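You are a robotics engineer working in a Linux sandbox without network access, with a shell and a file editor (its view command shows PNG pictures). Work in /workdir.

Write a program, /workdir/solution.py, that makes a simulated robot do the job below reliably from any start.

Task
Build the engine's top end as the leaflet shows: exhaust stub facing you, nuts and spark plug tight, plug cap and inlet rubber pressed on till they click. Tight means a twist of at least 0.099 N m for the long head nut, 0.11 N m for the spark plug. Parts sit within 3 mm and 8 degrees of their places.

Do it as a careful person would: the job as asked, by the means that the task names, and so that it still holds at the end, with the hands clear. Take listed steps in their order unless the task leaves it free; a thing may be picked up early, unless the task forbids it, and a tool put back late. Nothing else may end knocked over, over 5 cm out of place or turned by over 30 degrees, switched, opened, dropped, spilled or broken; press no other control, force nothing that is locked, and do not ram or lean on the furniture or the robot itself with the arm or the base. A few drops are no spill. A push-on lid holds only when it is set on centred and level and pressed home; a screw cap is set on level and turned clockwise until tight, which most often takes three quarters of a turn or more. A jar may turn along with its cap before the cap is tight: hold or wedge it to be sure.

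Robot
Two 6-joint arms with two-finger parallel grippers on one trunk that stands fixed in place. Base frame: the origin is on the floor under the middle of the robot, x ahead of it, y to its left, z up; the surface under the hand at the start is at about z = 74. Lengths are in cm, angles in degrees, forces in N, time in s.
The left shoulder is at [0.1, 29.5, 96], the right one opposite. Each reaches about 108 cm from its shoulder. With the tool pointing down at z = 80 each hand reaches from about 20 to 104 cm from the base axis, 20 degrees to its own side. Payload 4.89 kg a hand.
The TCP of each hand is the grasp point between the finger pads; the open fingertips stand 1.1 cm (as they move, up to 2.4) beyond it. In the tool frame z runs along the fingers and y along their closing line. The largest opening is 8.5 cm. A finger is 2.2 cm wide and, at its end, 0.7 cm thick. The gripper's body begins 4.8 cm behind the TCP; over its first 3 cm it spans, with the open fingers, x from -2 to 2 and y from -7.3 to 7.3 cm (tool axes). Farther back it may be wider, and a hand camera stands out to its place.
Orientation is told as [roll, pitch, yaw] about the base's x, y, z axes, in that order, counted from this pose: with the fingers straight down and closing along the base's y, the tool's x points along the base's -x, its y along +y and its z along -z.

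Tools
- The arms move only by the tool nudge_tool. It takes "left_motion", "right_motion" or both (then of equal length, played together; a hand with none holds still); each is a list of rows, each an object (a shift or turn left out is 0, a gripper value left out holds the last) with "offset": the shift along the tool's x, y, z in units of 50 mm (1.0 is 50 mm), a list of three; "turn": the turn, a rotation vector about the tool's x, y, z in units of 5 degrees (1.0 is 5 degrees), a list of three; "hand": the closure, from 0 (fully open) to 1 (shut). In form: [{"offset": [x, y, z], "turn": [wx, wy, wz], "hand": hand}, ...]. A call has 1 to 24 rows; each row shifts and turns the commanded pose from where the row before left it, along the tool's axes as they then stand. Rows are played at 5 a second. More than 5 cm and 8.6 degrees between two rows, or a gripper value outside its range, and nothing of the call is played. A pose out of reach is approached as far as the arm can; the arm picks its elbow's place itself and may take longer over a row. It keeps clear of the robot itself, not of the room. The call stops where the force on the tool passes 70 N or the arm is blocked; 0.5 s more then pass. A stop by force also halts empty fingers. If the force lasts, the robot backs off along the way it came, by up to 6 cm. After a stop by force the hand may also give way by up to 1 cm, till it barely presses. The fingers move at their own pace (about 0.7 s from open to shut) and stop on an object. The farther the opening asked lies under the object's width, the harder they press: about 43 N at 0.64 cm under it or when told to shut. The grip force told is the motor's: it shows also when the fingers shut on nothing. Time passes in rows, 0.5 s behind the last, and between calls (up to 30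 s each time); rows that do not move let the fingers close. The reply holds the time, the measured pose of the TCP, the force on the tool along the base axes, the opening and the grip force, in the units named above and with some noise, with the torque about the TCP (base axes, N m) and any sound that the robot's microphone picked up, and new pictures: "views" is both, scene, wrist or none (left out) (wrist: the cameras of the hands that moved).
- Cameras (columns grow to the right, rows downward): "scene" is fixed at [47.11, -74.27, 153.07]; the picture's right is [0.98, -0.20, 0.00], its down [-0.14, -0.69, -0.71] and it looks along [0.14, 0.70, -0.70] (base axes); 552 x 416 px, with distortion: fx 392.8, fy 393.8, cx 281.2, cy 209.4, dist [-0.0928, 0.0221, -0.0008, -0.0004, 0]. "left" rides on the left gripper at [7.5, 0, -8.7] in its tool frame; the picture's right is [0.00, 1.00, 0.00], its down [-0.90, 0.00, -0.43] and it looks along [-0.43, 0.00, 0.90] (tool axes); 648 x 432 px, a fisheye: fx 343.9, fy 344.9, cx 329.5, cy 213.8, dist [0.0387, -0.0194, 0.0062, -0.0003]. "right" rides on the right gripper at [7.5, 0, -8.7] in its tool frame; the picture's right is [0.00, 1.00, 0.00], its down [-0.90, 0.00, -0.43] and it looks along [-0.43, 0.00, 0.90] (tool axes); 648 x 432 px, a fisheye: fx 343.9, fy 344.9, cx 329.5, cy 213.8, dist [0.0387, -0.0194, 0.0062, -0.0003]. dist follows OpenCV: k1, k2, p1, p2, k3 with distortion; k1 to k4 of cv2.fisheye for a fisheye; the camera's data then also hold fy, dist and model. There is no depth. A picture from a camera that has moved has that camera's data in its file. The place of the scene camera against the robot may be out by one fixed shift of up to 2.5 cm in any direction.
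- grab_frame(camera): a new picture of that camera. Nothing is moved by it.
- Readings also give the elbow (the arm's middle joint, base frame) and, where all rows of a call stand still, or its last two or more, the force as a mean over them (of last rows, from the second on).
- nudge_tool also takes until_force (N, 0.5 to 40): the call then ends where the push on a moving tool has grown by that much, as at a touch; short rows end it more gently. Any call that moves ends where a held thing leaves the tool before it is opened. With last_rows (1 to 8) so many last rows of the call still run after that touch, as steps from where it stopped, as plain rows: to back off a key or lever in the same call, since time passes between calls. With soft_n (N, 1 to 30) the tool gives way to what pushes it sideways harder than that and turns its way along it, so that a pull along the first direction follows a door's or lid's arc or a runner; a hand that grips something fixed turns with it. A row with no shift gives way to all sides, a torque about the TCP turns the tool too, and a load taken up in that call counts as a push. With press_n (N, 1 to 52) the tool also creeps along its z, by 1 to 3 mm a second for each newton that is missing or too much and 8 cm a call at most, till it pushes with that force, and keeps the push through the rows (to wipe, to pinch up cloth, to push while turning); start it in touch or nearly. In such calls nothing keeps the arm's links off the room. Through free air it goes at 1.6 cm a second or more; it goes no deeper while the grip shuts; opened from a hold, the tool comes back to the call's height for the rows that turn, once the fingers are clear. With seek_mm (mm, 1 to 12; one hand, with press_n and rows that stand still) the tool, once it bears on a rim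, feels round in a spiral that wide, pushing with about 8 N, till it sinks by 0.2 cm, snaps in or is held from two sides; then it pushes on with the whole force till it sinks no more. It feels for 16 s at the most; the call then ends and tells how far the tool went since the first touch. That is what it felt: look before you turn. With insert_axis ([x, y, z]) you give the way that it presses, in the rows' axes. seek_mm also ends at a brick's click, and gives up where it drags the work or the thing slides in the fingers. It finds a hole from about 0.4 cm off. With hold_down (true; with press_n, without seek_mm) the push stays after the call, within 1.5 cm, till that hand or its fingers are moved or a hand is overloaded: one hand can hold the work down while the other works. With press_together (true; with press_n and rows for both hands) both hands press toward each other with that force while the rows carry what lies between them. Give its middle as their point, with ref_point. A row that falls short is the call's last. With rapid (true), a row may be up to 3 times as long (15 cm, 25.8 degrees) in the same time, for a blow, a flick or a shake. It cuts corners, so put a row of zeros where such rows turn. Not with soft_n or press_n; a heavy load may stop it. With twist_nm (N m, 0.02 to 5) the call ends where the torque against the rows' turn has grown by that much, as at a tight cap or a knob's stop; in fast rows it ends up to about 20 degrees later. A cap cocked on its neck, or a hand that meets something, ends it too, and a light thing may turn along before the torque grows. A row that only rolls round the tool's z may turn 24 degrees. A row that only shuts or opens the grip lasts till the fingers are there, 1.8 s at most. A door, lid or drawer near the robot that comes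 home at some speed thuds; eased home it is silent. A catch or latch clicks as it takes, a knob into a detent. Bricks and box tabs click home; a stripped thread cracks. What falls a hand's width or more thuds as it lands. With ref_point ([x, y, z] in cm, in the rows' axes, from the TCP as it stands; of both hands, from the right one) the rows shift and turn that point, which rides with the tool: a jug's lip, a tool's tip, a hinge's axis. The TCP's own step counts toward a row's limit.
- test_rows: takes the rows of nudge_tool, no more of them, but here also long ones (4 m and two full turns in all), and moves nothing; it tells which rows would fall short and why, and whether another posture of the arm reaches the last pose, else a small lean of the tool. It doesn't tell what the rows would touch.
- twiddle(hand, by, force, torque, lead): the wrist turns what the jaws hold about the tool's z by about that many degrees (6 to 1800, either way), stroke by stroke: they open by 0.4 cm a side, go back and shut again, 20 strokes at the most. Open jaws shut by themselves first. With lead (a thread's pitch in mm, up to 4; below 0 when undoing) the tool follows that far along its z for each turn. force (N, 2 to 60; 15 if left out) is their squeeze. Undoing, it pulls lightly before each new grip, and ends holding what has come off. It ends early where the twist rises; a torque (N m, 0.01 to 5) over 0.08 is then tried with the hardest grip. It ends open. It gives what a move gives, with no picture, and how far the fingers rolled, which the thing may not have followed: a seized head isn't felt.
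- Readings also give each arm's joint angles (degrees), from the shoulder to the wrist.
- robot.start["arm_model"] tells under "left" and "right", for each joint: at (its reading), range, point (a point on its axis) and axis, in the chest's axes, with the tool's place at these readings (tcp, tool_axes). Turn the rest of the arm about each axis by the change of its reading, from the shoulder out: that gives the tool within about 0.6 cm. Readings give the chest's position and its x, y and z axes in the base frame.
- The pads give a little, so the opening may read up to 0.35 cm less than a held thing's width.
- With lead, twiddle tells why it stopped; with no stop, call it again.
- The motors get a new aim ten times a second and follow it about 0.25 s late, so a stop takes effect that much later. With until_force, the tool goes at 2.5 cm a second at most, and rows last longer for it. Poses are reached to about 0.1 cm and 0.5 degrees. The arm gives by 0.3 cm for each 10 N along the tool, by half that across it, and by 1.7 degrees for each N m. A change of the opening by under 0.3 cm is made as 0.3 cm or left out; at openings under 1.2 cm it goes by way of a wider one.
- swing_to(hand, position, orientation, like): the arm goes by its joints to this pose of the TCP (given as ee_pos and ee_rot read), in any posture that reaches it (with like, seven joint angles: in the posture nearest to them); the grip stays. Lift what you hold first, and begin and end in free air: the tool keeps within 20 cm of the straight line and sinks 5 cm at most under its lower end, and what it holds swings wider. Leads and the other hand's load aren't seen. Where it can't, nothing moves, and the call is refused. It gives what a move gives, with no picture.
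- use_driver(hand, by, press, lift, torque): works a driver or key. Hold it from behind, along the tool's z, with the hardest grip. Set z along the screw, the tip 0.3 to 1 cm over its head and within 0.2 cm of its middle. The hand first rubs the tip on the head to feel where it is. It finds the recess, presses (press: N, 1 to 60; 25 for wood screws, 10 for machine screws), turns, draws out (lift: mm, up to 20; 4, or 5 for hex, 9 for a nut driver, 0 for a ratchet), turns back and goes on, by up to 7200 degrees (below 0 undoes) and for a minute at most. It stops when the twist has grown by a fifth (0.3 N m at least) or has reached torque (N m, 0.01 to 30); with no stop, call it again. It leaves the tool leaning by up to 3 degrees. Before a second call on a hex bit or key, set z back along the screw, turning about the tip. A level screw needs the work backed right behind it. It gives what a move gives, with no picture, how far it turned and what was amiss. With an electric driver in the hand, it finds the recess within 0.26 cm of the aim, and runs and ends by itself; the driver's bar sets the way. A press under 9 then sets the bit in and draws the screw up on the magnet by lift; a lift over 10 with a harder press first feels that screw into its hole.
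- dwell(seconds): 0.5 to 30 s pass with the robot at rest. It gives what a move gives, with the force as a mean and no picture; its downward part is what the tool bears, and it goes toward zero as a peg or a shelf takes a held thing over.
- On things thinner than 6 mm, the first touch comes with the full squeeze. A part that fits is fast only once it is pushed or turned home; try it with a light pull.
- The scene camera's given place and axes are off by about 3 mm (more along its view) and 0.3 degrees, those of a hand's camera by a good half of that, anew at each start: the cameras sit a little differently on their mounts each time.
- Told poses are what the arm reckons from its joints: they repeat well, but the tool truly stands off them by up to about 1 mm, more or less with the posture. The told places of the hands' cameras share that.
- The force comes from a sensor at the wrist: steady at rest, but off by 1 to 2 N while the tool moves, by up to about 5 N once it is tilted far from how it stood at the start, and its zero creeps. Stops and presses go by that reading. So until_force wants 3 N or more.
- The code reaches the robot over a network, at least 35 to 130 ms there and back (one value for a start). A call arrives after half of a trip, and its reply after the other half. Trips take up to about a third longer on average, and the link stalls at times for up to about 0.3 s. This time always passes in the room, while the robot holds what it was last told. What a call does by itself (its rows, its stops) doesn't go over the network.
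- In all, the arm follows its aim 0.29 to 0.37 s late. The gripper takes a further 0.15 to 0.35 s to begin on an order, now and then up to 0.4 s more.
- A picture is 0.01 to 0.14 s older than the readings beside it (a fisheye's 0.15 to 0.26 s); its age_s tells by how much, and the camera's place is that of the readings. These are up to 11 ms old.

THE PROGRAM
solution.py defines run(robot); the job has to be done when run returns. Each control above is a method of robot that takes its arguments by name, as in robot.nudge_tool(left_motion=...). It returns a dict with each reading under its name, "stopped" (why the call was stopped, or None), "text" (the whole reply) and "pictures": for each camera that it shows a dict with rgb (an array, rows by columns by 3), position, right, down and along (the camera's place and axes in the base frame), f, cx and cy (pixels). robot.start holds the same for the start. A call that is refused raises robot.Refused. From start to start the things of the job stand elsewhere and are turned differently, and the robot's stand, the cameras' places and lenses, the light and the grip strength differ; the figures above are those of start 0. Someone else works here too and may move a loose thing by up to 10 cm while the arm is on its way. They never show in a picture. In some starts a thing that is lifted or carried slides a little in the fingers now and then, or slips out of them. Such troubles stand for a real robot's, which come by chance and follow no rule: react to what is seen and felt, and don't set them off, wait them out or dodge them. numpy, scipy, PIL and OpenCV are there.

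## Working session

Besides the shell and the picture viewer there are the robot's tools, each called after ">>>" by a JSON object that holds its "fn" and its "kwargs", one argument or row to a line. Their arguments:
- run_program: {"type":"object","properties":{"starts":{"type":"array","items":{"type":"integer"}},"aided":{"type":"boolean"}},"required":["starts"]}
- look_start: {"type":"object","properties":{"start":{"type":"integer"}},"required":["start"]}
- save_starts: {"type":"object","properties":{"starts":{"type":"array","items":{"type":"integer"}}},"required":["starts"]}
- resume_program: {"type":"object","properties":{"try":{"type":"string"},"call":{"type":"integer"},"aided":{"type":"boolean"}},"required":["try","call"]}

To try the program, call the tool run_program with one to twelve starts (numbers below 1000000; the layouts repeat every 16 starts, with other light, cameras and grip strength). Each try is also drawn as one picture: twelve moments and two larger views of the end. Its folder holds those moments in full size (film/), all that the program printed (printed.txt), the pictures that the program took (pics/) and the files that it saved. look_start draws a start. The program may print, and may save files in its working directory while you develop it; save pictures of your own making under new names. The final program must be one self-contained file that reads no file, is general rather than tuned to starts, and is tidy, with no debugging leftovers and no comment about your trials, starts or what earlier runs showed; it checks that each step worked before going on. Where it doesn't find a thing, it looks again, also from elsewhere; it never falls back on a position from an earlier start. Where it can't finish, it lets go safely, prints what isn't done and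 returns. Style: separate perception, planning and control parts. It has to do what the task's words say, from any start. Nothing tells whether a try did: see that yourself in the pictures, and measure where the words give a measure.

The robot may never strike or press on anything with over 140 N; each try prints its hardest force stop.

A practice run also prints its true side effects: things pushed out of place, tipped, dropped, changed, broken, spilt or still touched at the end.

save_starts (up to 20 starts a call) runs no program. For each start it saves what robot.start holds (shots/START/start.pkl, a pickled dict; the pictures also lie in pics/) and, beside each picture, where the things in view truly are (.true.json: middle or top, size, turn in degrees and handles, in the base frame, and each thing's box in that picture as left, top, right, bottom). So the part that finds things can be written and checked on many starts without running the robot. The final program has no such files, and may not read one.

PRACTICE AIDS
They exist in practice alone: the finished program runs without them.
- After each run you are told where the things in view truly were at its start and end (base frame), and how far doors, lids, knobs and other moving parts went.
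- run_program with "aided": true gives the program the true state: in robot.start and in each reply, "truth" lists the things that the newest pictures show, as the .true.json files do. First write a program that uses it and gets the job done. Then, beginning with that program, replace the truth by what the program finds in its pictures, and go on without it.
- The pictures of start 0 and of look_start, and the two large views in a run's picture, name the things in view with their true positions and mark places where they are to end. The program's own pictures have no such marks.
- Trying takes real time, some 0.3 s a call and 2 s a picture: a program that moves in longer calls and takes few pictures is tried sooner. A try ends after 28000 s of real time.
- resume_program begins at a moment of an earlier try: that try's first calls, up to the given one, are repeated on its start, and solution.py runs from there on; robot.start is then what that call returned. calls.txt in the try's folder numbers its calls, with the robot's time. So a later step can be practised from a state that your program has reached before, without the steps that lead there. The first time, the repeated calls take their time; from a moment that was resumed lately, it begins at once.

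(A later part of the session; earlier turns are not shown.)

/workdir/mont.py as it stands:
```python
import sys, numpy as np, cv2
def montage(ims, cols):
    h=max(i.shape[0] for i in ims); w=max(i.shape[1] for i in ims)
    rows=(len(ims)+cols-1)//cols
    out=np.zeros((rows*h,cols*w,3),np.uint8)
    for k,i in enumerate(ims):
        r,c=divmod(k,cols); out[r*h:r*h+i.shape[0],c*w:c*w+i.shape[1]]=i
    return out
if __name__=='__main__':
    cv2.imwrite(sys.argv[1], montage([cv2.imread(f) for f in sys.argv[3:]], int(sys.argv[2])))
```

```bash
cd /workdir && cat dev/lib.py dev/s1.py dev/xlib.py
```

```text
import glob, pickle, sys
sys.path.insert(0,'/workdir')
for _f in sorted(glob.glob('/workdir/src/*.py')):
    exec(compile(open(_f).read(), _f, 'exec'))
from mont import montage
np.set_printoptions(precision=3,suppress=True,linewidth=170)
def told_axes(p): 
    u,_,vt=np.linalg.svd(np.array([p['right'],p['down'],p['along']]).T); return u@vt
def mkview(p, tcp, w, mount=None):
    R=told_axes(p)@CAMERA_MOUNT[:3,:3].T
    tool=pose(tcp,R)
    return View(p, tool@(CAMERA_MOUNT if mount is None else mount), tool, w)
def startview(s,c,mount=None):
    d=pickle.load(open(f'/workdir/shots/{s}/start.pkl','rb'))
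    return mkview(d['pictures'][c], d[c+'_ee_pos'], d[c+'_width'], mount)
def overlay(view, pts_list, zoom=4, pad=15, gamma=1.0, centre=None, half=None, flip=True):
    """pts_list: list of world point arrays"""
    uvs=[view.project(p) for p in pts_list]
    allp=np.vstack(uvs) if uvs else None
    if centre is None:
        lo=np.maximum(allp.min(0)-pad,0).astype(int); hi=np.minimum(allp.max(0)+pad,view.size).astype(int)
    else:
        c=view.project(np.array(centre,float)) if len(centre)==3 else np.array(centre)
        lo=np.maximum(c-half,0).astype(int); hi=np.minimum(c+half,view.size).astype(int)
    if (hi-lo).min()<2: return np.zeros((10,10,3),np.uint8)
    im=((view.rgb[lo[1]:hi[1],lo[0]:hi[0],::-1]/255)**gamma*255).astype(np.uint8)
    im=cv2.resize(im,None,fx=zoom,fy=zoom,interpolation=cv2.INTER_CUBIC)
    for uv,col in zip(uvs,itertools.cycle([(0,0,255),(0,255,0),(255,0,255),(255,255,0),(0,255,255)])):
        for q in uv:
            q=((q-lo+0.5)*zoom-0.5)
            if np.abs(q).max()<5000: cv2.circle(im,(int(round(q[0]*4)),int(round(q[1]*4))),4,col,-1,cv2.LINE_AA,2)
    return np.ascontiguousarray(im[::-1,::-1]) if flip else im
def drawfit(f, place, zoom=4, **kw):
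    out=[]
    for v in f.views:
        p=f.edges(v,place)[0]
        if len(p): out.append(overlay(v,[apply(v.tool@place if f.riding else place,p)],zoom,**kw))
    return out
def save(ims,cols=2,name='a'):
    cv2.imwrite(f'/workdir/v/{name}.png',montage(ims,cols))
def calib(p,tcp):
    v=mkview(p,tcp,8.53); f=EdgeFitter(open_pad_edges(),[v],riding=True,hand=False)
    g=np.array([[x,y,z] for x in np.arange(-.5,.51,.05) for y in np.arange(-.5,.51,.05) for z in (-.4,-.2,0,.2,.4)])
    r=f.refine(f.search([np.eye(4)],g,1.0)[0][1],[.3,.3,.3,.15,.15,.15],reaches=(3,2,2,1.5),about=CAMERA_MOUNT[:3,3])
    return inverse(r.pose)@CAMERA_MOUNT
def loadviews(path):
    P=pickle.load(open(path,'rb')); M={}
    for n,p in P.items():
        if p['side'] not in M and p['w']>8.4: M[p['side']]=calib(p,p['tcp'])
    return {n:mkview(p,p['tcp'],p['w'],M[p['side']]) for n,p in P.items()}
def tri(obs,flip=True):
    A=np.zeros((3,3));b=np.zeros(3)
    for v,uv in obs:
        r=v.rays(np.array([647-uv[0],431-uv[1]] if flip else uv,float));M=np.eye(3)-np.outer(r,r);A+=M;b+=M@v.eye
    return np.linalg.solve(A,b)
def ortho(v,frame,half,res=0.02,grid=1.0,gamma=1.0):
    """frame x -> up in image, y -> left"""
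    g=np.arange(half,-half,-res); G=np.stack(np.meshgrid(g,g,indexing='ij'),-1); G=np.dstack([G,np.zeros(G.shape[:2])])
    uv=v.project(apply(frame,G)).astype(np.float32)
    im=cv2.remap(v.rgb,uv,None,cv2.INTER_CUBIC)[...,::-1]; im=np.ascontiguousarray(((np.clip(im,0,255)/255)**gamma*255).astype(np.uint8))
    if grid:
        for a in np.arange(-int(half),half,grid):
            for b in np.arange(-int(half),half,grid):
                cv2.circle(im,(int(round((half-b)/res)),int(round((half-a)/res))),2 if (a==0 or b==0) else 1,(0,0,255),-1)
    return im
def fitdims(make,q,views,place,freedom,steps=6,fixed=(),reach=(3,3,2,2,1.5,1.5),**kw):
    q=dict(q); names=[k for k in q if k not in fixed]
    for it in range(steps):
        sh=make(**q); f=EdgeFitter(sh,views,**kw); r=f.refine(place,freedom,reaches=(reach[it],)*2); place=r.pose
        from scipy.spatial import cKDTree
        alts=[]
        for k in names:
            s2=make(**{**q,k:q[k]+1e-4})
            if len(s2.points)!=len(sh.points): s2=make(**{**q,k:q[k]-1e-4}); alts.append((sh.points-s2.points)/1e-4)
            else: alts.append((s2.points-sh.points)/1e-4)
        tree=cKDTree(sh.points); A=[];D=[];W=[]
        fr=np.maximum(freedom,1e-4)*np.r_[1,1,1,np.radians([1,1,1])]
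        for v in views:
            p,n,t=f.edges(v,place)
            if not len(p): continue
            idx=tree.query(p)[1]; w=apply(place,p); uv=v.project(w); d,st=f.match(v,uv,n,t,reach[it])
            S=np.stack([np.sum((v.project(w+1e-3*e)-uv)*n,1)*1e3 for e in (X,Y,Z)],1)
            A.append(np.c_[np.stack([np.sum(S*(a[idx]@place[:3,:3].T),1) for a in alts],1),S,np.cross(w-place[:3,3],S)]);D.append(d);W.append(st**2/(st**2+36))
        A=np.vstack(A);D=np.concatenate(D);W=np.concatenate(W);x=np.zeros(A.shape[1]);pr=np.diag(np.r_[np.full(len(names),4.0),fr**-2.0])
        for _ in range(5):
            w=W/(1+((D-A@x)/(0.4*reach[it]))**2)**2; H=(A.T*w)@A+pr; x=np.linalg.solve(H,(A.T*w)@D)
        for k,dx in zip(names,x): q[k]+=dx
        x=x[len(names):]; place=pose(place[:3,3]+x[:3],Rotation.from_rotvec(x[3:]).as_matrix()@place[:3,:3])
    sd=np.sqrt(np.diag(np.linalg.inv(H)))
    print(' '.join(f'{k}={q[k]:.3f}({s:.2f})' for k,s in zip(names,sd)),'| at',place[:3,3],'yaw %.2f'%heading(place[:3,0]),'z',place[:3,2],'support %.2f'%r.support)
    return q,place,EdgeFitter(make(**q),views,**kw)
def loadshots(run):
    P=pickle.load(open(f'/workdir/runs/{run}/shots.pkl','rb'))
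    return {n:View(p,p['camera'],p['tool'],p['width']) for n,p in P.items()}
def raw(v,flip=True,scale=1.0,crop=None):
    im=v.rgb[...,::-1].astype(np.uint8)
    if crop: im=im[crop[1]:crop[3],crop[0]:crop[2]]
    if flip: im=im[::-1,::-1]
    return cv2.resize(np.ascontiguousarray(im),None,fx=scale,fy=scale,interpolation=cv2.INTER_AREA if scale<1 else cv2.INTER_CUBIC)
import json
SURVEYS={int(p.split('start')[1]):p.split('/')[-1] for p in sorted(glob.glob('/workdir/runs/01[67]_start*'))}
def truth(s):
    T={}
    for f in glob.glob(f'/workdir/shots/{s}/pics/*.true.json'):
        for t in json.load(open(f))['things']: T[(t['name'],tuple(t['centre']))]=t
    return list(T.values())
def survey_views(s):
    P=pickle.load(open(f'/workdir/runs/{SURVEYS[s]}/shots.pkl','rb')); out=[]
    for side in ('left','right'):
        vs=[View(p,p['camera'],p['tool'],p['width']) for n,p in P.items() if n.startswith(side)]
        m=measure_mount(vs); out+=[View(p,p['tool']@m,p['tool'],p['width']) for n,p in P.items() if n.startswith(side)]
    return out
NAMES={'green base gasket':GREEN,'copper head gasket':COPPER,'cylinder barrel':BARREL,'cylinder head':HEAD,'dowel sleeve':DOWEL,'head washer':WASHER,'long head nut':NUT,'spark plug':PLUG,'red plug cap':CAP,'inlet rubber':RUBBER,'gasket rest':RACK,'leaflet':LEAFLET}
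_SV={}
def cached_survey(s):
    if not _SV: _SV.update(pickle.load(open('/workdir/dev/surveys.pkl','rb')))
    return [View(*a) for a in _SV[s][0]], _SV[s][1]
def run(robot):
    lab = Lab(robot); L, R = lab.L, lab.R
    views = []
    for arm in (L, R):
        v = arm.look(); arm.mount = measure_mount([v]); v = View(robot.start['pictures'][arm.side], v.tool @ arm.mount, v.tool, v.width)
        views.append(keep(arm.side + '0', v))
    e = find_engine(views, 74.0).pose; e[2, 3] = 74
    plan = {L: [((-16, 0), (-26, 4)), ((14, 4), (8, 14)), ((6, 26), (0, 30)), ((-16, 26), (-24, 28))],
            R: [((-16, -16), (-24, -18)), ((14, -10), (8, -20)), ((8, -40), (0, -42)), ((-16, -40), (-24, -42))]}
    for arm in (L, R):
        for i, (t, eye) in enumerate(plan[arm]):
            p = lab.planner(arm); p.obstacles.table = 101.5
            target = e[:3, 3] + [*t, 0]; offs = lattice(15, 5, (-3, 0, 4))
            for tool in vantages(p, arm.mount, arm.joints, target, e[:3, 3] + [*eye, 40] + offs, np.linalg.norm(offs, axis=1) / 12):
                route = p.route(arm.joints, arm.kinematics.solve(tool)[0])
                if route: break
            arm.follow(route, tool)
            v = keep(f'{arm.side}{i + 1}', arm.look())
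    dump()


# ---- dev helpers
import pickle
np.set_printoptions(precision=3, suppress=True, linewidth=170)
SHOTS = {}
def keep(name, view):
    SHOTS[name] = dict(rgb=view.rgb.astype(np.uint8), f=view.focal[0], fy=view.focal[1], cx=view.centre[0], cy=view.centre[1], dist=view.distortion, camera=view.camera, tool=view.tool, width=view.width)
    return view
def dump():
    pickle.dump(SHOTS, open('shots.pkl', 'wb'))
def short(r):
    t = r['text']
    return ' | '.join(l for l in t.split('\n') if not any(l.startswith(k) for k in ('left', 'right', 'chest', 'time', 'stops')))[:500].replace('the force on the tool changed by as much as was asked; the commanded pose now lies on the row\'s line, as far along as the tool got','TOUCH')
def say(tag, arm, r=None):
    print(tag, 't%.1f' % arm.link.readings['time'], arm.tool[:3, 3], 'w%.2f' % arm.width, 'F', arm.force, 'T', arm.reading('wrist_torque'), 'g', arm.reading('grasp_force'), short(r) if r else '')
def calibrate(arm):
    v = arm.look(); f = EdgeFitter(open_pad_edges(), [v], riding=True, hand=False)
    g = np.array([[x, y, z] for x in np.arange(-.5, .51, .05) for y in np.arange(-.5, .51, .05) for z in (-.4, -.2, 0, .2, .4)])
    r = f.refine(f.search([np.eye(4)], g, 1.0)[0][1], [.3, .3, .3, .15, .15, .15], reaches=(3, 2, 2, 1.5), about=CAMERA_MOUNT[:3, 3])
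    arm.mount = inverse(r.pose) @ CAMERA_MOUNT
    print(arm.side, 'mount', arm.mount[:3, 3])
def box_spheres(kind, place):
    lo, hi = kind.shape.box
    g = np.array(list(itertools.product(*[np.linspace(a, b, 3) for a, b in zip(lo, hi)])))
    return np.c_[apply(place, g), np.zeros(len(g))]
class Lab:
    def __init__(self, robot):
        self.link = Link(robot)
        if 'arm_model' not in self.link.readings: self.link.readings['arm_model'] = MODEL0
        self.L, self.R = Arm(self.link, 'left'), Arm(self.link, 'right')
        self.things = {}
    def planner(self, arm, width=None, without=()):
        other = self.L if arm is self.R else self.R
        c, r = other.kinematics.body(other.joints, hand_spheres(other.width)[-4:])
        hand = hand_spheres(arm.width) if width is None else np.vstack([hand_spheres(arm.width), hand_spheres(width)])
        if arm.load: hand = np.vstack([hand, box_spheres(*arm.load)])
        return Planner(arm.kinematics, hand, Obstacles(74.0, [(k.shape, p) for n, (k, p) in self.things.items() if n not in without], c[0], r + 2))
    def travel(self, arm, target, width=None):
        p = self.planner(arm, width); q = arm.kinematics.solve(target)[0]
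        assert not np.isnan(q).any(), ('unreachable', target)
        route = p.route(arm.joints, q)
        assert route is not None, ('no route', p.clearance([arm.joints, q]))
        arm.follow(route, target, width); arm.settle(target)
def down(p, yaw=0, tilt=0):
    return upright(p, yaw) @ DOWN @ turn(Y, tilt)
def start0():
    e = upright((69.45, 2.9, 74), -0.15)
    b = upright((68.61, -36.08, 74), 8.3)
    t = dict(engine=(ENGINE, e), barrel=(BARREL, upright((55.6, 16.36, 74), -23.2)), head=(HEAD, upright((55.71, 35.14, 74), 136.2)), rubber=(RUBBER, shift(62.52, -16.12, 74)),
             board=(BOARD, b), rack=(RACK, upright((74.8, 30.04, 74), 13.75)), leaflet=(LEAFLET, upright((91.15, 1.7, 74), 1.7)),
             green=(GREEN, upright((76.5, 23.3, 75.7), 14)), copper=(COPPER, upright((73.1, 36.9, 75.7), 14)), dowel0=(DOWEL, shift(45.9, -21.7, 74)), dowel1=(DOWEL, shift(78.3, -27.1, 74.9)))
    for i, p in enumerate([(67.4, -27.7), (68.2, -33.2), (69.0, -38.6), (69.8, -44.1)]): t[f'washer{i}'] = WASHER, shift(*p, 75.7)
    for i, (x, y, a) in enumerate([(50.8, -21.2, 38), (78.8, -5.7, -177), (56.9, -8.5, 151), (83.3, -4.0, 151)]): t[f'nut{i}'] = NUT, upright((x, y, 74.65), a + 90) @ turn(Y, 90) @ shift(z=-1.4)
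    t['plug'] = PLUG, upright((60.9, 2.5, 75.05), 75) @ turn(Y, 90) @ shift(z=-2.95)
    t['cap'] = CAP, upright((59.4, -40.5, 75.95), -57) @ turn(Y, 90) @ shift(z=-2.4)
    return t
def grid(r, step, z=(0,)):
    a = np.arange(-r, r + 1e-6, step)
    return np.array([[x, y, h] for x in a for y in a for h in z])
def fit(kind, views, guess, freedom=(.5, .5, .05, .3, .3, 3), r=0.6, **kw):
    f = EdgeFitter(kind.shape, views, kind.tint, **kw)
    p = f.search([guess], grid(r, 0.1), 1.0)[0][1] if r else guess
    out = f.refine(p, freedom, reaches=(3, 3, 2, 2, 1.5))
    print('  fit', kind.name, out.pose[:3, 3], 'yaw %.2f' % heading(out.pose[:3, 0]), 'z', out.pose[:3, 2], 'sup %.2f' % out.support, out.count, 'moved', out.pose[:3, 3] - guess[:3, 3])
    return out.pose
MODEL0 = {'left': {'at': [25.57, 3.25, 0.0, 83.38, 86.77, 90.0, 25.42], 'range': [[-170.0, 170.0], [-95.0, 112.0], [0.0, 0.0], [2.0, 164.0], [-66.0, 273.0], [-170.0, 170.0], [-175.0, 175.0]], 'point': [[6.0, 42.0, 0.0], [0.04, 29.55, 0.0], [0.04, 29.55, 0.0], [7.87, 40.33, 42.43], [43.17, 23.44, 44.74], [37.69, 11.98, 44.74], [46.73, 7.66, 34.76]], 'axis': [[0.0, 0.0, -1.0], [0.4316, 0.9021, 0.0], [0.0, 0.0, 0.0], [0.4316, 0.9021, 0.0], [-0.4316, -0.9021, 0.0], [0.902, -0.4316, 0.0025], [-0.0022, 0.0011, 1.0]], 'slides': [False, False, False, False, False, False, False], 'tcp': [46.76, 7.64, 20.56], 'tool_axes': [[-1.0, 0.0026, -0.0022], [0.0026, 1.0, -0.0011], [0.0022, -0.0011, -1.0]]}, 'right': {'at': [-6.59, -15.29, 0.0, 100.5, 85.29, 90.02, -6.6], 'range': [[-170.0, 170.0], [-95.0, 112.0], [0.0, 0.0], [2.0, 164.0], [-66.0, 273.0], [-170.0, 170.0], [-175.0, 175.0]], 'point': [[6.0, -42.0, 0.0], [7.58, -28.29, 0.0], [7.58, -28.29, 0.0], [-5.05, -40.02, 41.0], [33.76, -44.5, 44.27], [35.21, -31.89, 44.27], [45.16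, -33.04, 34.28]], 'axis': [[0.0, 0.0, 1.0], [0.1148, 0.9934, 0.0], [0.0, 0.0, 0.0], [0.1148, 0.9934, 0.0], [-0.1148, -0.9934, 0.0], [-0.9934, 0.1148, -0.0014], [0.0014, -0.0005, -1.0]], 'slides': [False, False, False, False, False, False, False], 'tcp': [45.18, -33.05, 20.08], 'tool_axes': [[-1.0, -0.0001, -0.0014], [-0.0001, 1.0, -0.0005], [0.0014, -0.0005, -1.0]]}}

def run(robot):
    try: go(robot)
    finally: dump()
def flat(p, z): return upright((p[0, 3], p[1, 3], z), heading(p[:3, 0]))
def xpick(lab, arm, name, g, wopen, wgrip, free=(.3, .3, .05, 1, 1, 3), back=5):
    T = lab.things; k, p = T[name]
    lab.travel(arm, moved(p @ g, back * Z), 8.53)
    q = fit(k, [keep(name, arm.look())], p); p = moved(flat(q, p[2, 3]), 0) if p[2, 2] > .9 else q
    arm.slide(moved(p @ g, 2.5 * Z), width=wopen); arm.settle(moved(p @ g, 2.5 * Z))
    say('down', arm, arm.slide(p @ g, 0.4, until_force=5)); print('     err', arm.tool[:3, 3] - (p @ g)[:3, 3])
    for w in np.atleast_1d(wgrip):
        say('grip', arm, arm.set_width(w))
        if arm.reading('grasp_force') > 10: break
    hold = inverse(arm.tool) @ p; del T[name]; arm.load = k, hold
    say('lift', arm, arm.slide(moved(arm.aim, 6 * Z)))
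    hold = fit(k, [keep(name + '_hand', arm.look())], hold, free, r=.4, riding=True); arm.load = k, hold
    return k, hold
def xover(lab, arm, name, where, free=(.2, .2, .05, 1, 1, 2), up=1.5):
    k, hold = arm.load; e = lab.things['engine'][1]
    lab.travel(arm, moved(e @ where @ inverse(hold), up * Z))
    v = keep(name + '_over', arm.look())
    others = [(k.shape, v.tool @ hold)] + [(kk.shape, pp) for n, (kk, pp) in lab.things.items() if n.startswith('on_')]
    e2 = fit(ENGINE, [v], e, (.2, .2, .2, .2, .2, .5), r=0, others=others)
    hold = fit(k, [v], hold, free, r=0, riding=True); arm.load = k, hold
    goal = moved(e2 @ where @ inverse(hold), 0.3 * Z)
    arm.slide(goal); arm.settle(goal); print('     err', arm.tool[:3, 3] - goal[:3, 3])
    return e2
def xlower(arm, z, e2, tries=3, force=6, **kw):
    hold = arm.load[1]
    def where(): p = inverse(e2) @ arm.tool @ hold; print('     part at', p[:3, 3], 'yaw %.1f' % heading(p[:3, 0]), p[:3, 2]); return p[2, 3]
    for _ in range(tries):
        r = arm.slide(moved(arm.aim, (z - where()) * Z), 0.25, until_force=force); say('lower', arm, r)
        if where() < z + 0.15: break
        r = arm.play([{}] * 4, press_n=8, seek_mm=3, insert_axis=list(arm.tool[:3, :3].T @ -Z)); say('seek', arm, r)
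def xrelease(lab, arm, name, w, e2, where, free=(.3, .3, .5, 5, 5, 3)):
    k = arm.load[0]
    say('open', arm, arm.set_width(w)); arm.load = None
    arm.slide(moved(arm.aim, 6 * Z)); arm.set_width(8.53)
    p = fit(k, [keep(name + '_done', arm.look())], e2 @ where, free, r=0, others=[(ENGINE.shape, e2)])
    lab.things['on_' + name] = k, e2 @ where
def assembled(T):
    e = T['engine'][1]
    for n in ('dowel0', 'dowel1', 'green', 'barrel', 'copper', 'head', 'washer0', 'washer1', 'washer2', 'washer3'): del T[n]
    T['rubber'] = RUBBER, e @ shift(*SPIGOT, 12)
    T['on_barrel'] = BARREL, e @ shift(z=14); T['on_head'] = HEAD, e @ shift(z=21)
    return e
def rod_grasp(along, angle, depth):
    """tool z makes `angle` with the part's -z; the axis point at height `along` lies `depth` short of the fingertips"""
    return shift(z=along) @ DOWN @ turn(Y, angle) @ shift(z=depth - 2.44)
def head_fit(lab, v, others=()):
    return fit(HEAD, [v], lab.things['on_head'][1], (.2, .2, .2, .2, .2, 1), r=.3, others=others) @ shift(z=-21)
def corner_grasp(angle, radial, height):
    s = 1 if angle >= 0 else -1
    return shift(x=-s * radial, z=height) @ DOWN @ turn(Y, angle) @ shift(x=s * 1.1, z=-2.44)
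def best(lab, arm, name, gs, w, flips=False):
    T = lab.things; k, p = T.pop(name)
    opts = [(p @ f @ turn(Z, a), g) for f in ([np.eye(4), shift(z=k.height) @ turn(X, 180)] if flips else [np.eye(4)]) for a in (0, 180, 15, -15, 195, 165, 30, -30, 210, 150) for g in gs]
    pl = lab.planner(arm); pl.hand = hand_spheres(w)
    room = pl.room_at([o @ g for o, g in opts]); print(room.round(2))
    i = int(np.argmax(room > 0.03)); T[name] = k, opts[i][0]
    return opts[i][1]
def axis_torque(arm, point):
    return arm.reading('wrist_torque')[2] + np.cross((arm.tool[:3, 3] - point) / 100, arm.force)[2]
```

View /workdir/start0/pics/000_scene.png

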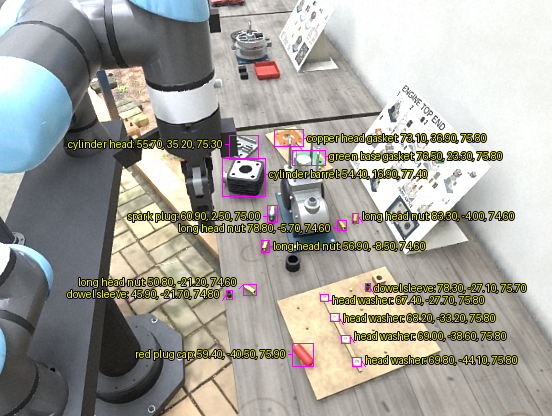

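```bash
cd /workdir && for f in x2 x3 x4 x5 x6; do echo "#### $f"; cat dev/$f.py; done; ls runs; cat pr.sh; cat mont.py
```

```text
#### x2

def run(robot):
    lab = Lab(robot); L, R = lab.L, lab.R; T = lab.things = start0()
    lab.travel(L, down((48, 42, 108)))
    for tgt in (down((72, -12, 101), 90, -22), down((60, -20, 101), 0, 0)):
        R.follow([R.joints, R.kinematics.solve(tgt)[0]], tgt)
        ref = R.tool; cmd = np.zeros(3)
        def go(d, n, **kw):
            nonlocal cmd
            d = np.array(d, float); cmd = cmd + d
            R.play([{'offset': list(ref[:3, :3].T @ d / n / 5)}] * n, **kw)
            return '%s' % (100 * (R.tool[:3, 3] - ref[:3, 3] - cmd)).round().astype(int)
        for k, dx in enumerate((0, .03, .03, .03, -.03, -.03, -.03)):
            print('hop', go((0, 0, .6), 1), go((dx, 0, -.6), 1))
        print('fine', *[go((0, 0, -.15), 1) for _ in range(8)])
        print('guard', *[go((0, 0, -.45), 3, until_force=5) for _ in range(5)])
        print('side', *[go((0, .2, 0), 1) for _ in range(4)], *[go((.2, 0, 0), 1) for _ in range(4)])
#### x3
def go(robot):
    lab = Lab(robot); L, R = lab.L, lab.R; T = lab.things = start0()
    calibrate(L); calibrate(R); e = T['engine'][1]
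    del T['dowel0'], T['dowel1']; T['rubber'] = RUBBER, e @ shift(*SPIGOT, 12)
    er = moved(e, (-.02, .15, .03))
    for stud, yaw in ((STUDS[0], -45),):
        g = er @ shift(*stud, DECK + 0.85) @ turn(Z, yaw) @ DOWN @ turn(Y, -22) @ shift(x=-0.5, z=-2.43)
        lab.travel(R, moved(g, 11.5 * Z), 2.4); print(lab.planner(R).room_at([moved(g, h * Z) for h in range(10)]))
        say('down', R, R.slide(g, 0.5, until_force=6))
        say('grip', R, R.set_width(0))
        for f in (5, 10, 20, 30):
            say(f'press{f}', R, R.play([{}] * 6, press_n=f, insert_axis=list(R.tool[:3, :3].T @ -Z))); print('    sunk', g[2, 3] - R.tool[2, 3])
        R.set_width(2.4); R.slide(moved(R.aim, 11 * Z)); R.set_width(8.53)
        v = keep('dowel%d' % yaw, R.look())
    lab.travel(R, down((48, -42, 108)))
    # green
    g = turn(Z, 0) @ shift(0, -3.125, -0.25) @ DOWN @ shift(z=-2.41)
    k, hold = xpick(lab, L, 'green', g, 3.8, (2.1, 1.8, 1.5, 0))
    e2 = xover(lab, L, 'green', shift(z=STUD_TOP) @ turn(Z, -90))
    xlower(L, PISTON_TOP + 0.4, e2)
    keep('green_low', L.look())
    xrelease(lab, L, 'green', 3.6, e2, shift(z=DECK))
    lab.travel(L, down((58, 6, 94), 0, -25)); keep('green_side', L.look())
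#### x4
def go(robot):
    lab = Lab(robot); L, R = lab.L, lab.R; T = lab.things = start0()
    calibrate(L); calibrate(R); e = T['engine'][1]
    del T['dowel0'], T['dowel1'], T['green']; T['rubber'] = RUBBER, e @ shift(*SPIGOT, 12)
    g = turn(Z, -90) @ shift(0, -3.3, 6.8 - 1.5) @ DOWN @ shift(z=-2.37)
    g = shift(0, 3.3, 6.8 - 1.5) @ DOWN @ shift(z=-2.37)
    k, hold = xpick(lab, L, 'barrel', g, 4.4, 0)
    e2 = xover(lab, L, 'barrel', shift(z=STUD_TOP))
    xlower(L, DECK + 0.1, e2, force=8)
    say('press', L, L.play([{}] * 6, press_n=15)); print((inverse(e2) @ L.tool @ L.load[1])[:3, 3])
    xrelease(lab, L, 'barrel', 4.4, e2, shift(z=DECK + .2))
    g = shift(0, 3.05, -0.15) @ DOWN @ shift(z=-2.42)
    k, hold = xpick(lab, L, 'copper', g, 3.4, 0)
    e2 = xover(lab, L, 'copper', shift(z=STUD_TOP))
    xlower(L, 21.0, e2, force=4)
    xrelease(lab, L, 'copper', 3.2, e2, shift(z=20.8))
    T['head'] = HEAD, T['head'][1] @ turn(Z, 180)
    g = shift(0, 0, 1.45) @ DOWN @ shift(z=-2.4)
    k, hold = xpick(lab, L, 'head', g, 4.2, 0)
    e2 = xover(lab, L, 'head', shift(z=STUD_TOP))
    xlower(L, 20.9, e2, force=6)
    say('press', L, L.play([{}] * 6, press_n=15)); print((inverse(e2) @ L.tool @ L.load[1])[:3, 3])
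    xrelease(lab, L, 'head', 4.2, e2, shift(z=21.0))
    lab.travel(L, down((58, 6, 100), 0, -25)); keep('head_side', L.look())
    lab.travel(L, down((48, 42, 108)))
    for i, stud in enumerate(STUDS):
        g = turn(Z, 98.3) @ shift(0, 0, -0.0) @ DOWN @ shift(z=-2.44)
        g = turn(Z, 98.3) @ shift(0, 0, -0.15) @ DOWN @ shift(z=-2.44)
        k, hold = xpick(lab, R, f'washer{i}', g, 3.0, 0, free=(.3, .05, .05, 1, 1, 0))
        e2 = xover(lab, R, f'washer{i}', shift(*stud, STUD_TOP) @ turn(Z, -8.3), free=(.2, .05, .05, 1, 1, 0))
        xlower(R, 22.4, e2, force=4)
        xrelease(lab, R, f'washer{i}', 2.6, e2, shift(*stud, 22.2), free=(.2, .2, .5, 3, 3, 0))
#### x5
def go(robot):
    lab = Lab(robot); L, R = lab.L, lab.R; T = lab.things = start0()
    calibrate(L); calibrate(R); e = assembled(T)
    T['cap'] = CAP, upright((51.4, -41.8, 75.03), -78) @ turn(Y, 90) @ shift(z=-2.4)
    k, p = T['nut0']
    g = shift(x=0.53, z=2.25) @ DOWN @ turn(Y, -45) @ shift(x=1.1, z=-2.44)
    del T['nut0']
    opts = [p @ f @ turn(Z, a) for f in (np.eye(4), shift(z=2.8) @ turn(X, 180)) for a in (0, 180)]
    room = lab.planner(R, 3.0).room_at([o @ g for o in opts]); print(room, R.kinematics.solve([o @ g for o in opts]))
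    T['nut0'] = k, opts[np.argmax(room)]
    k, hold = xpick(lab, R, 'nut0', g, 3.0, 0, free=(.3, .05, .1, 2, 2, 2))
    print(hold)
    stud = STUDS[3]
    for a in range(0, 360, 15):
        t = e @ shift(*stud, STUD_TOP + 1.5) @ turn(Z, a) @ inverse(hold)
        if t[0, 2] > 0.69: break
    where = shift(*stud, STUD_TOP) @ turn(Z, a)
    e2 = xover(lab, R, 'nut0', where, free=(.1, .05, .1, 2, 2, 2))
    head_fit(lab, R.look(), [(k.shape, R.tool @ hold)])
    xlower(R, 22.4, e2, tries=1, force=4)
    print((inverse(e2) @ R.tool @ R.load[1])[:3, 3])
    keep('nut_low', R.look())
    say('open', R, R.set_width(2.8)); R.load = None
    R.slide(R.aim @ shift(z=-4)); R.set_width(8.53); keep('nut_free', R.look())
    lab.travel(R, e @ shift(*stud, 30) @ DOWN @ shift(z=-2.44), 8.53)
    v = keep('nut_top', R.look()); e2 = head_fit(lab, v)
    p = max((EdgeFitter(NUT.shape, [v], NUT.tint).refine(e2 @ shift(*stud, z) @ turn(Z, a), (.05, .05, .4, 3, 3, 15)) for z in (22.4, 22.8, 23.2, 23.6) for a in (0, 20, 40)), key=lambda f: f.support)
    print('nut', (inverse(e2) @ p.pose), p.support); p = inverse(e2) @ p.pose
    g = e2 @ shift(*stud, max(p[2, 3] + 1.4, 24.9)) @ DOWN @ shift(z=-2.44)
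    R.slide(moved(g, 3 * Z), width=2.6); say('down', R, R.slide(g, 0.4, until_force=5))
    for i in range(3):
        r = lab.link.call('twiddle', hand='right', by=720, force=15, torque=0.15, lead=1.25); say('twiddle', R, r); print(R.reading('ee_rot'), [k for k in r if not k.startswith(('left', 'right'))])
        if r['stopped']: break
    R.aim = R.tool
    R.slide(moved(R.aim, 5 * Z)); R.set_width(8.53); keep('nut_end', R.look())
#### x6
def go(robot):
    lab = Lab(robot); L, R = lab.L, lab.R; T = lab.things = start0()
    calibrate(L); calibrate(R); e = assembled(T); del T['nut0']
    T['cap'] = CAP, upright((51.4, -41.8, 75.03), -78) @ turn(Y, 90) @ shift(z=-2.4)
    stud = STUDS[3]
    base = upright((66.53, 0.13, 74 + 22.4), 30)
    g = corner_grasp(-20, -0.75, 1.4)
    lab.travel(R, moved(base @ g, 5 * Z), 2.4); v = keep('nut', R.look())
    p = max((EdgeFitter(NUT.shape, [v], NUT.tint).refine(base @ turn(Z, a), (.2, .2, .05, 1, 1, 15)) for a in (0, 20, 40)), key=lambda f: f.support); print(p.pose, p.support)
    base = upright(base[:3, 3], 30 + wrap(heading(p.pose[:3, 0]) - 30, 60))
    R.slide(moved(base @ g, 2 * Z)); say('down', R, R.slide(base @ g, 0.4, until_force=5)); R.wait(); t0 = axis_torque(R, base[:3, 3]); print(t0)
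    say('grip', R, R.set_width(0))
    a = 0
    for d in [8] * 8 + [-8] * 7 + [-4] * 14:
        a += d
        r = R.play(R.rows([base @ turn(Z, a) @ shift(z=max(a, 0) / 360 * .125) @ g]) + [{}])
        print(a, 'tq %.3f' % (axis_torque(R, base[:3, 3]) - t0), R.force, 'w', R.width, 'lag %.1f' % np.degrees(rotation_between(R.tool, base @ turn(Z, a) @ g)[2]), short(r))
        if 'crack' in r['text']: break
    R.set_width(2.6); R.slide(moved(R.aim, 5 * Z))
    # plug
    g = best(lab, R, 'plug', [corner_grasp(s * an, 0.8 - 2.2 * math.cos(math.radians(an)), 2.9) for an, s in ((60, 1), (75, 1), (60, -1), (90, -1))], 2.2)
    print(g)
002_start1
003_start0
004_start0
007_start0
008_start0
009_start0
010_start0
011_start0
012_start0
013_start0
014_start0
015_start0
016_start14
016_start5
017_start1
017_start10
017_start12
017_start16
017_start18
017_start20
017_start23
017_start25
017_start27
017_start3
017_start6
017_start8
#!/bin/bash
d=$(ls -d /workdir/runs/* | tail -1); [ -n "$1" ] && d=$(ls -d /workdir/runs/$1*)
cut -c1-${2:-250} $d/printed.txt
import sys, numpy as np, cv2
def montage(ims, cols):
    h=max(i.shape[0] for i in ims); w=max(i.shape[1] for i in ims)
    rows=(len(ims)+cols-1)//cols
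    out=np.zeros((rows*h,cols*w,3),np.uint8)
    for k,i in enumerate(ims):
        r,c=divmod(k,cols); out[r*h:r*h+i.shape[0],c*w:c*w+i.shape[1]]=i
    return out
if __name__=='__main__':
    cv2.imwrite(sys.argv[1], montage([cv2.imread(f) for f in sys.argv[3:]], int(sys.argv[2])))
```

```bash
cd /workdir && sed -n 1,69p dev/x1.py | cut -c1-220; for n in 007 008 009 010 011; do echo "== $n"; ./pr.sh $n 210 | grep -v -e '^left mount' -e '^right mount' | head -40; done | cut -c1-210 | head -120
```

```text
def run(robot):
    try: go(robot)
    finally: dump()
def go(robot):
    lab = Lab(robot); L, R = lab.L, lab.R; T = lab.things = start0()
    calibrate(L); calibrate(R)
    lab.travel(L, down((48, 42, 108)))
    # rubber
    k, p = T['rubber']
    g = DOWN @ shift(z=-2.3) ; g = shift(z=1.2) @ DOWN @ shift(z=-fingertip(3.6))
    lab.travel(R, moved(p @ g, 5 * Z)); say('pre', R)
    p = fit(k, [keep('rub', R.look())], p)
    p = pose(p[:3, 3] * [1, 1, 0] + [0, 0, 74])
    R.slide(moved(p @ g, 1.5 * Z), width=5.5); say('down', R, R.slide(p @ g, 0.5, until_force=6)); say('at', R); print(p @ g)
    for w in (3.5, 3.2):
        say('grip', R, R.set_width(w))
    hold = inverse(R.tool) @ p; del T['rubber']; R.load = k, hold
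    R.slide(moved(R.tool, 6 * Z)); 
    hold = fit(k, [keep('rub_hand', R.look())], hold, (.3, .05, .1, 1, 3, 0), riding=True)
    e = T['engine'][1]
    goal = e @ shift(*SPIGOT, SPIGOT_TOP) @ turn(Z, 90)
    for yaw in (90,):
        lab.travel(R, e @ shift(*SPIGOT, SPIGOT_TOP + 3) @ turn(Z, yaw) @ inverse(hold))
        v = keep('rub_over', R.look())
        e2 = fit(ENGINE, [v], e, (.2, .2, .2, .2, .2, .5), r=0, others=[(k.shape, v.tool @ hold)])
        fit(k, [v], hold, (.3, .05, .1, 1, 3, 0), riding=True)
    goal = e2 @ shift(*SPIGOT, SPIGOT_TOP + 0.4) @ turn(Z, 90) @ inverse(hold)
    R.slide(goal); R.settle(goal); say('above', R); print(goal)
    for i in range(8):
        say('push', R, R.slide(moved(R.tool, -0.5 * Z), 0.15, until_force=6)); print('   bottom z', (R.tool @ hold)[2, 3] - 74)
        if abs(R.force[2]) > 5: break
    for f in (10, 20, 30, 45):
        r = R.play([{}] * 8, press_n=f); say(f'press{f}', R, r); print('   bottom z', (R.tool @ hold)[2, 3] - 74)
        if 'click' in r['text']: break
    keep('rub_on', R.look())
    say('open', R, R.set_width(5.5)); R.load = None
    R.slide(moved(R.tool, 5 * Z), width=8.53)
    v = keep('rub_done', R.look()); p = fit(k, [v], e2 @ shift(*SPIGOT, SPIGOT_FOOT), (.2, .2, .5, 1, 1, 0))
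    T['rubber'] = k, p
    # dowels
    for name, stud, yaw, tilt in (('dowel0', STUDS[0], -45, 0), ('dowel1', STUDS[1], 135, -22)):
        k, p = T[name]
        g = shift(z=0.95) @ DOWN @ turn(Y, tilt) @ shift(z=-fingertip(1.2) + (0.2 if not tilt else 0.1))
        lab.travel(R, moved(p @ g, 5 * Z), 8.53)
        z = p[2, 3]; p = fit(k, [keep(name, R.look())], p); p = pose((p[0, 3], p[1, 3], z))
        R.slide(moved(p @ g, 1.5 * Z), width=3.0); R.settle(moved(p @ g, 1.5 * Z)); say('down', R, R.slide(p @ g, 0.5, until_force=6))
        say('grip', R, R.set_width(0.9))
        hold = inverse(R.tool) @ p; del T[name]; R.load = k, hold
        R.slide(moved(R.tool, 6 * Z))
        hold = fit(k, [keep(name + '_hand', R.look())], hold, (.3, .05, .05, 1, 3, 0), riding=True)
        lab.travel(R, e @ shift(*stud, STUD_TOP + 1.5) @ turn(Z, yaw if not tilt else 90) @ inverse(hold))
        v = keep(name + '_over', R.look())
        e2 = fit(ENGINE, [v], e, (.2, .2, .2, .2, .2, .5), r=0, others=[(k.shape, v.tool @ hold)])
        hold = fit(k, [v], hold, (.3, .05, .05, 1, 3, 0), riding=True)
        goal = e2 @ shift(*stud, STUD_TOP + 0.3) @ turn(Z, yaw if not tilt else 90) @ inverse(hold)
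        R.slide(goal); R.settle(goal); say('above', R); print(goal[:3, 3])
        r = R.slide(moved(goal, -2.0 * Z), 0.15, until_force=4); say('in', R, r); print('   bottom z', (R.tool @ hold)[2, 3] - 74)
        keep(name + '_in', R.look())
        if r['stopped']:
            r = R.play([{}] * 4, press_n=8, seek_mm=3, insert_axis=list(R.tool[:3, :3].T @ -Z)); say('seek', R, r); print('   bottom z', (R.tool @ hold)[2, 3] - 74)
        r = R.slide(moved(R.tool, -2.0 * Z), 0.4, until_force=6); say('in', R, r); print('   bottom z', (R.tool @ hold)[2, 3] - 74)
        say('open', R, R.set_width(2.4)); R.load = None
        R.slide(moved(R.tool, 6 * Z)); R.set_width(8.53)
        keep(name + '_done', R.look())
    lab.travel(R, down((62, -10, 100), 0, 15)); keep('side', R.look())
    lab.travel(R, down((52, -25, 100), 0, 0)); R.set_width(1.3)
    lab.travel(L, down((50, 2, 100), 90, 70)); keep('hand_y', L.look())
    lab.travel(R, down((52, -25, 100), 90, 0)); keep('hand_x', L.look()); keep('hand_x_own', R.look())
== 007
pre t17.7 [ 62.55 -16.12  82.49] w8.53 F [ 0.3 -0.3 -0.3] T [0.04 0.04 0.  ] g 0.1 
  fit inlet rubber [ 62.512 -16.118  73.989] yaw 0.05 z [ 0.001 -0.001  1.   ] sup 0.79 308 moved [-0.008  0.002 -0.011]
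down t21.9 [ 62.46 -16.09  77.51] w5.51 F [ 1.  -0.3  0.2] T [0.03 0.15 0.01] g 0.0 right joints allow a turn about the tool's z of: [160.0, -180.0]
at t21.9 [ 62.46 -16.09  77.51] w5.51 F [ 1.  -0.3  0.2] T [0.03 0.15 0.01] g 0.0 
[[ -1.      0.      0.     62.512]
 [  0.      1.      0.    -16.118]
 [  0.      0.     -1.     77.529]
 [  0.      0.      0.      1.   ]]
grip t23.6 [ 62.46 -16.1   77.5 ] w3.56 F [ 1.   0.2 -0.2] T [-0.03  0.16  0.01] g 1.3 right joints allow a turn about the tool's z of: [160.0, -180.0]
grip t25.4 [ 62.47 -16.07  77.46] w3.35 F [ 0.6 -0.5 -0.4] T [0.07 0.09 0.01] g 3.1 right joints allow a turn about the tool's z of: [160.0, -180.0] | stopped in row 2 (right hand): the held thing left the tool
  fit inlet rubber [-0.116 -0.072  3.493] yaw -180.00 z [ 0.003 -0.001 -1.   ] sup 0.68 202 moved [-0.08  -0.025  0.033]
  fit crankcase [69.418  3.055 73.992] yaw 0.02 z [0.    0.001 1.   ] sup 0.71 440 moved [-0.032  0.155 -0.008]
  fit inlet rubber [-0.254  0.009  3.632] yaw -180.00 z [ 0.002 -0.002 -1.   ] sup 0.68 201 moved [-0.138  0.082  0.138]
above t44.6 [69.3  -6.86 91.09] w3.56 F [0.3 0.4 0.1] T [-0.05  0.04  0.02] g 15.7 
[[ 0.    -1.     0.001 69.349]
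 [-1.    -0.    -0.004 -6.85 ]
 [ 0.004 -0.001 -1.    91.088]
 [ 0.     0.     0.     1.   ]]
push t46.2 [69.34 -6.87 90.66] w3.56 F [ 0.3 -0.1 -0.3] T [0.01 0.06 0.  ] g 15.2 right joints allow a turn about the tool's z of: [240.0, -100.0]
   bottom z 13.166678102100917
push t48.0 [69.37 -6.84 90.13] w3.56 F [ 0.6 -0.1  0.8] T [0.01 0.1  0.01] g 15.2 right joints allow a turn about the tool's z of: [240.0, -100.0]
   bottom z 12.636853856155696
push t49.6 [69.4  -6.83 89.71] w3.56 F [1.9 0.6 0.5] T [0.06 0.14 0.02] g 14.8 right joints allow a turn about the tool's z of: [240.0, -100.0]
   bottom z 12.21702817840324
push t51.5 [69.4  -6.82 89.56] w3.56 F [0.9 0.3 1.5] T [-0.03  0.12  0.  ] g 15.4 right joints allow a turn about the tool's z of: [240.0, -100.0] | stopped in row 4 (right hand): the force on the tool changed 
   bottom z 12.066853856155703
push t53.1 [69.42 -6.8  89.56] w3.56 F [0.5 0.3 1.3] T [-0.04  0.08  0.01] g 15.2 right joints allow a turn about the tool's z of: [240.0, -100.0] | stopped in row 4 (right hand): the force on the tool changed 
   bottom z 12.066853856155703
push t54.7 [69.42 -6.81 89.56] w3.56 F [0.6 0.1 1.3] T [-0.04  0.08  0.01] g 14.8 right joints allow a turn about the tool's z of: [240.0, -100.0] | stopped in row 4 (right hand): the force on the tool changed 
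   bottom z 12.066678102100923
push t56.3 [69.42 -6.82 89.56] w3.56 F [0.2 0.3 1.4] T [-0.05  0.03  0.  ] g 14.9 right joints allow a turn about the tool's z of: [240.0, -100.0] | stopped in row 4 (right hand): the force on the tool changed 
   bottom z 12.066853856155703
push t57.9 [69.42 -6.81 89.56] w3.56 F [0.3 0.1 1.3] T [-0.01  0.06  0.01] g 15.7 right joints allow a turn about the tool's z of: [240.0, -100.0] | stopped in row 4 (right hand): the force on the tool changed 
   bottom z 12.066853856155703
press10 t60.4 [69.43 -6.79 89.46] w3.56 F [-0.7  2.   9.9] T [-0.02  0.05  0.  ] g 15.5 right joints allow a turn about the tool's z of: [240.0, -100.0] | heard: snap
   bottom z 11.967214573983497
press20 t62.8 [69.43 -6.81 88.73] w3.56 F [-2.4 -1.1 16.5] T [-0.01  0.14 -0.05] g 19.2 right joints allow a turn about the tool's z of: [240.0, -100.0]
   bottom z 11.237792172339454
press30 t65.2 [69.43 -6.81 88.4 ] w3.56 F [-3.5 -0.6 31.5] T [ 0.    0.54 -0.07] g 19.8 right joints allow a turn about the tool's z of: [240.0, -100.0]
   bottom z 10.907663273824369
== 008
arrive 11.7 [-0.01 -0.03 -0.07] [ 0.  -0.  -0.1] [ 1.  -0.2 -0.5]
wait 12.9 [-0.02 -0.03 -0.07] [-0.1  -0.09 -0.14] [ 1.2 -0.3 -0.7]
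wait 14.0 [-0.02 -0.03 -0.07] [-0.1  -0.09 -0.14] [ 1.  -0.1 -0.7]
wait 15.2 [-0.02 -0.03 -0.07] [-0.1  -0.09 -0.14] [ 0.9 -0.4 -0.6]
wait 16.3 [-0.02 -0.03 -0.07] [-0.1  -0.09 -0.14] [ 0.9 -0.4 -0.6]
wait 17.4 [-0.02 -0.03 -0.07] [-0.1  -0.09 -0.14] [ 0.9 -0.3 -0.6]
step 18.7 [0. 0. 0.] [0. 0. 0.] [ 1.  -0.5 -0.5]
step 19.9 [ 0.11 -0.02  0.01] [0. 0. 0.] [ 0.8 -0.7 -0.8]
step 21.1 [ 0.11 -0.02  0.02] [0. 0. 0.] [ 1.  -0.7 -0.7]
step 22.4 [0.24 0.05 0.01] [0. 0. 0.] [ 1.7 -0.4 -0.7]
step 23.6 [0.23 0.05 0.02] [0. 0. 0.] [ 1.7 -0.4 -0.9]
step 24.8 [0.11 0.09 0.  ] [0. 0. 0.] [ 1.9 -0.2 -0.6]
step 26.1 [0.12 0.08 0.  ] [0. 0. 0.] [ 1.6 -0.1 -0.8]
step 27.3 [0.01 0.   0.04] [0. 0. 0.] [1.4 0.2 0. ]
wait 29.0 [0.01 0.01 0.04] [0. 0. 0.] [ 1.4 -0.1 -0.1]
step 30.3 [0.03 0.09 0.  ] [0. 0. 0.] [ 1.4 -0.6 -0.2]
step 31.6 [0.03 0.08 0.01] [0. 0. 0.] [ 1.2 -0.3  0. ]
step 32.8 [0.03 0.08 0.01] [0. 0. 0.] [ 1.3 -0.2 -0.5]
step 34.0 [ 0.06  0.19 -0.03] [0. 0. 0.] [ 0.9 -0.4  0. ]
step 35.3 [ 0.06  0.18 -0.02] [0. 0. 0.] [ 0.9 -0.4 -0.1]
step 36.5 [0.02 0.06 0.  ] [0. 0. 0.] [ 0.8 -0.1 -0.4]
step 37.8 [0.02 0.06 0.  ] [0. 0. 0.] [ 1.1 -0.1 -0.4]
step 39.0 [ 0.02 -0.02  0.01] [0. 0. 0.] [ 0.5  0.4 -0.2]
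wait 40.6 [ 0.02 -0.01  0.01] [0. 0. 0.] [ 0.6  0.2 -0.4]
step 41.9 [0. 0. 0.] [0. 0. 0.] [ 0.6  0.3 -0.4]
step 43.1 [-0.01 -0.01  0.08] [0. 0. 0.] [ 0.6  0.3 -0.2]
step 44.3 [-0.01 -0.01  0.08] [0. 0. 0.] [0.3 0.2 0.1]
step 45.5 [-0.01 -0.01  0.19] [0. 0. 0.] [ 0.6  0.6 -0.2]
step 46.8 [ 0.   -0.02  0.11] [0. 0. 0.] [ 1.5  0.5 -0.9]
step 48.0 [ 0.   -0.02  0.11] [0. 0. 0.] [ 1.4  0.4 -0.9]
step 49.2 [ 0.   -0.02  0.11] [0. 0. 0.] [ 1.8  0.5 -0.8]
step 50.5 [ 0.   -0.01 -0.01] [0. 0. 0.] [ 0.9  0.5 -0.9]
wait 52.3 [ 0.   -0.02 -0.01] [0. 0. 0.] [ 0.9  0.5 -0.8]
slide 54.4 [-0.02  0.06 -0.06] [0. 0. 0.] [ 1.1  0.1 -1.5]
wait 55.5 [-0.02  0.06 -0.07] [0. 0. 0.] [ 0.8  0.  -1.8]
wait 56.6 [-0.02  0.06 -0.07] [0. 0. 0.] [ 0.8 -0.1 -1.6]
slide 58.7 [0.01 0.   0.07] [ 0.1 -0.  -0. ] [ 0.7 -0.7 -0.3]
wait 59.8 [0.01 0.   0.09] [0. 0. 0.] [ 0.7 -0.5 -0.6]
wait 61.0 [0.01 0.   0.08] [0. 0. 0.] [ 0.8 -0.9 -0.3]
slide 63.0 [ 0.01 -0.01 -0.03] [0. 0. 0.] [ 1.2  0.3 -0.4]
== 009
hop [ 1 -1  4] [ 1  0 -2]
hop [2 0 2] [-2  1 -2]
hop [-1  0  1] [ 3 -1 -4]
hop [ 5 -4  0] [ 1 -2 -6]
hop [ 2 -2  0] [-6  1 -1]
hop [ 2  1 -2] [ 3 -1 -3]
hop [ 7 -3 -1] [-1  0 -2]
fine [-1  1 -2] [ 1 -1  2] [ 2  0 -2] [1 1 3] [ 2  0 -5] [ 1 -2  0] [ 0  0 -6] [2 0 0]
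guard [ 0 -1 -1] [ 1 -2 -6] [ 2 -1  0] [  2 -11  -3] [  0 -10  -8]
side [  4 -11  -9] [ -1  -7 -11] [  5 -10  -1] [-3 -6 -1] [-1  0 -2] [-1 -6 -1] [-1 -9  1] [-1 -4  1]
hop [ 1 -3 -2] [-1 -2  6]
hop [ 1 -1  3] [-3  2  4]
hop [ 4 -2  0] [ 2 -5  6]
hop [ 2 -5  1] [-1 -2  4]
hop [ 1 -3  0] [ 2 -3  1]
hop [ 1 -6  3] [ 6 -5  3]
hop [ 7 -5  1] [ 1 -1  6]
fine [ 2 -2  4] [ 3 -2  4] [ 4 -1  4] [ 2 -1  2] [ 3 -1  7] [ 2 -3  0] [ 1 -1  6] [ 1 -1  0]
guard [ 5 -1  6] [ 3 -1  2] [ 5 -1  3] [ 5 -1  5] [ 4 -2  5]
side [-2  0  3] [ 4 -3  5] [-1  0  6] [ 3 -1  6] [ 2 -6  5] [4 1 5] [ 4 -5  4] [ 3 -7  3]
== 010
down t202.8 [72.31 -0.47 91.2 ] w2.41 F [ 1.2 -2.3  1.2] T [-0.02  0.13  0.09] g 0.1 
grip t204.6 [72.31 -0.45 91.18] w1.15 F [1.5 0.6 0.1] T [0.01 0.22 0.06] g 43.0 
press5 t206.6 [72.31 -0.46 91.18] w1.15 F [-0.1 -0.1  4.2] T [0.05 0.16 0.03] g 42.0 
    sunk -0.05963993669475087
press10 t208.7 [72.31 -0.46 91.18] w1.15 F [-1.2 -0.3  9.9] T [0.01 0.21 0.02] g 43.0 
    sunk -0.05963993669475087
press20 t210.7 [72.36 -0.46 91.1 ] w1.15 F [-1.1 -1.3 18.5] T [0.1  0.24 0.06] g 42.8 
    sunk 0.020360063305261633
press30 t212.7 [72.35 -0.47 91.05] w1.15 F [-4.2 -2.6 30.8] T [ 0.21  0.21 -0.01] g 43.0 
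    sunk 0.07036006330525879
down t234.0 [65.97  6.03 94.13] w2.41 F [-1.5 -0.8  0.2] T [ 0.1  -0.16  0.08] g 0.2 stopped in row 20 (right hand): TOUCH
grip t235.8 [66.08  5.98 94.17] w0.76 F [-1.5  3.1  0.9] T [ 0.24 -0.36  0.13] g 42.9 
press5 t237.8 [66.08  5.98 94.17] w0.76 F [-2.2  0.7  4.6] T [-0.13 -0.33  0.06] g 43.4 
    sunk -3.0496399366947458
press10 t239.9 [66.08  5.98 94.17] w0.76 F [-3.2 -0.9  9.9] T [ 0.25 -0.29  0.11] g 41.9 
    sunk -3.0496399366947458
```

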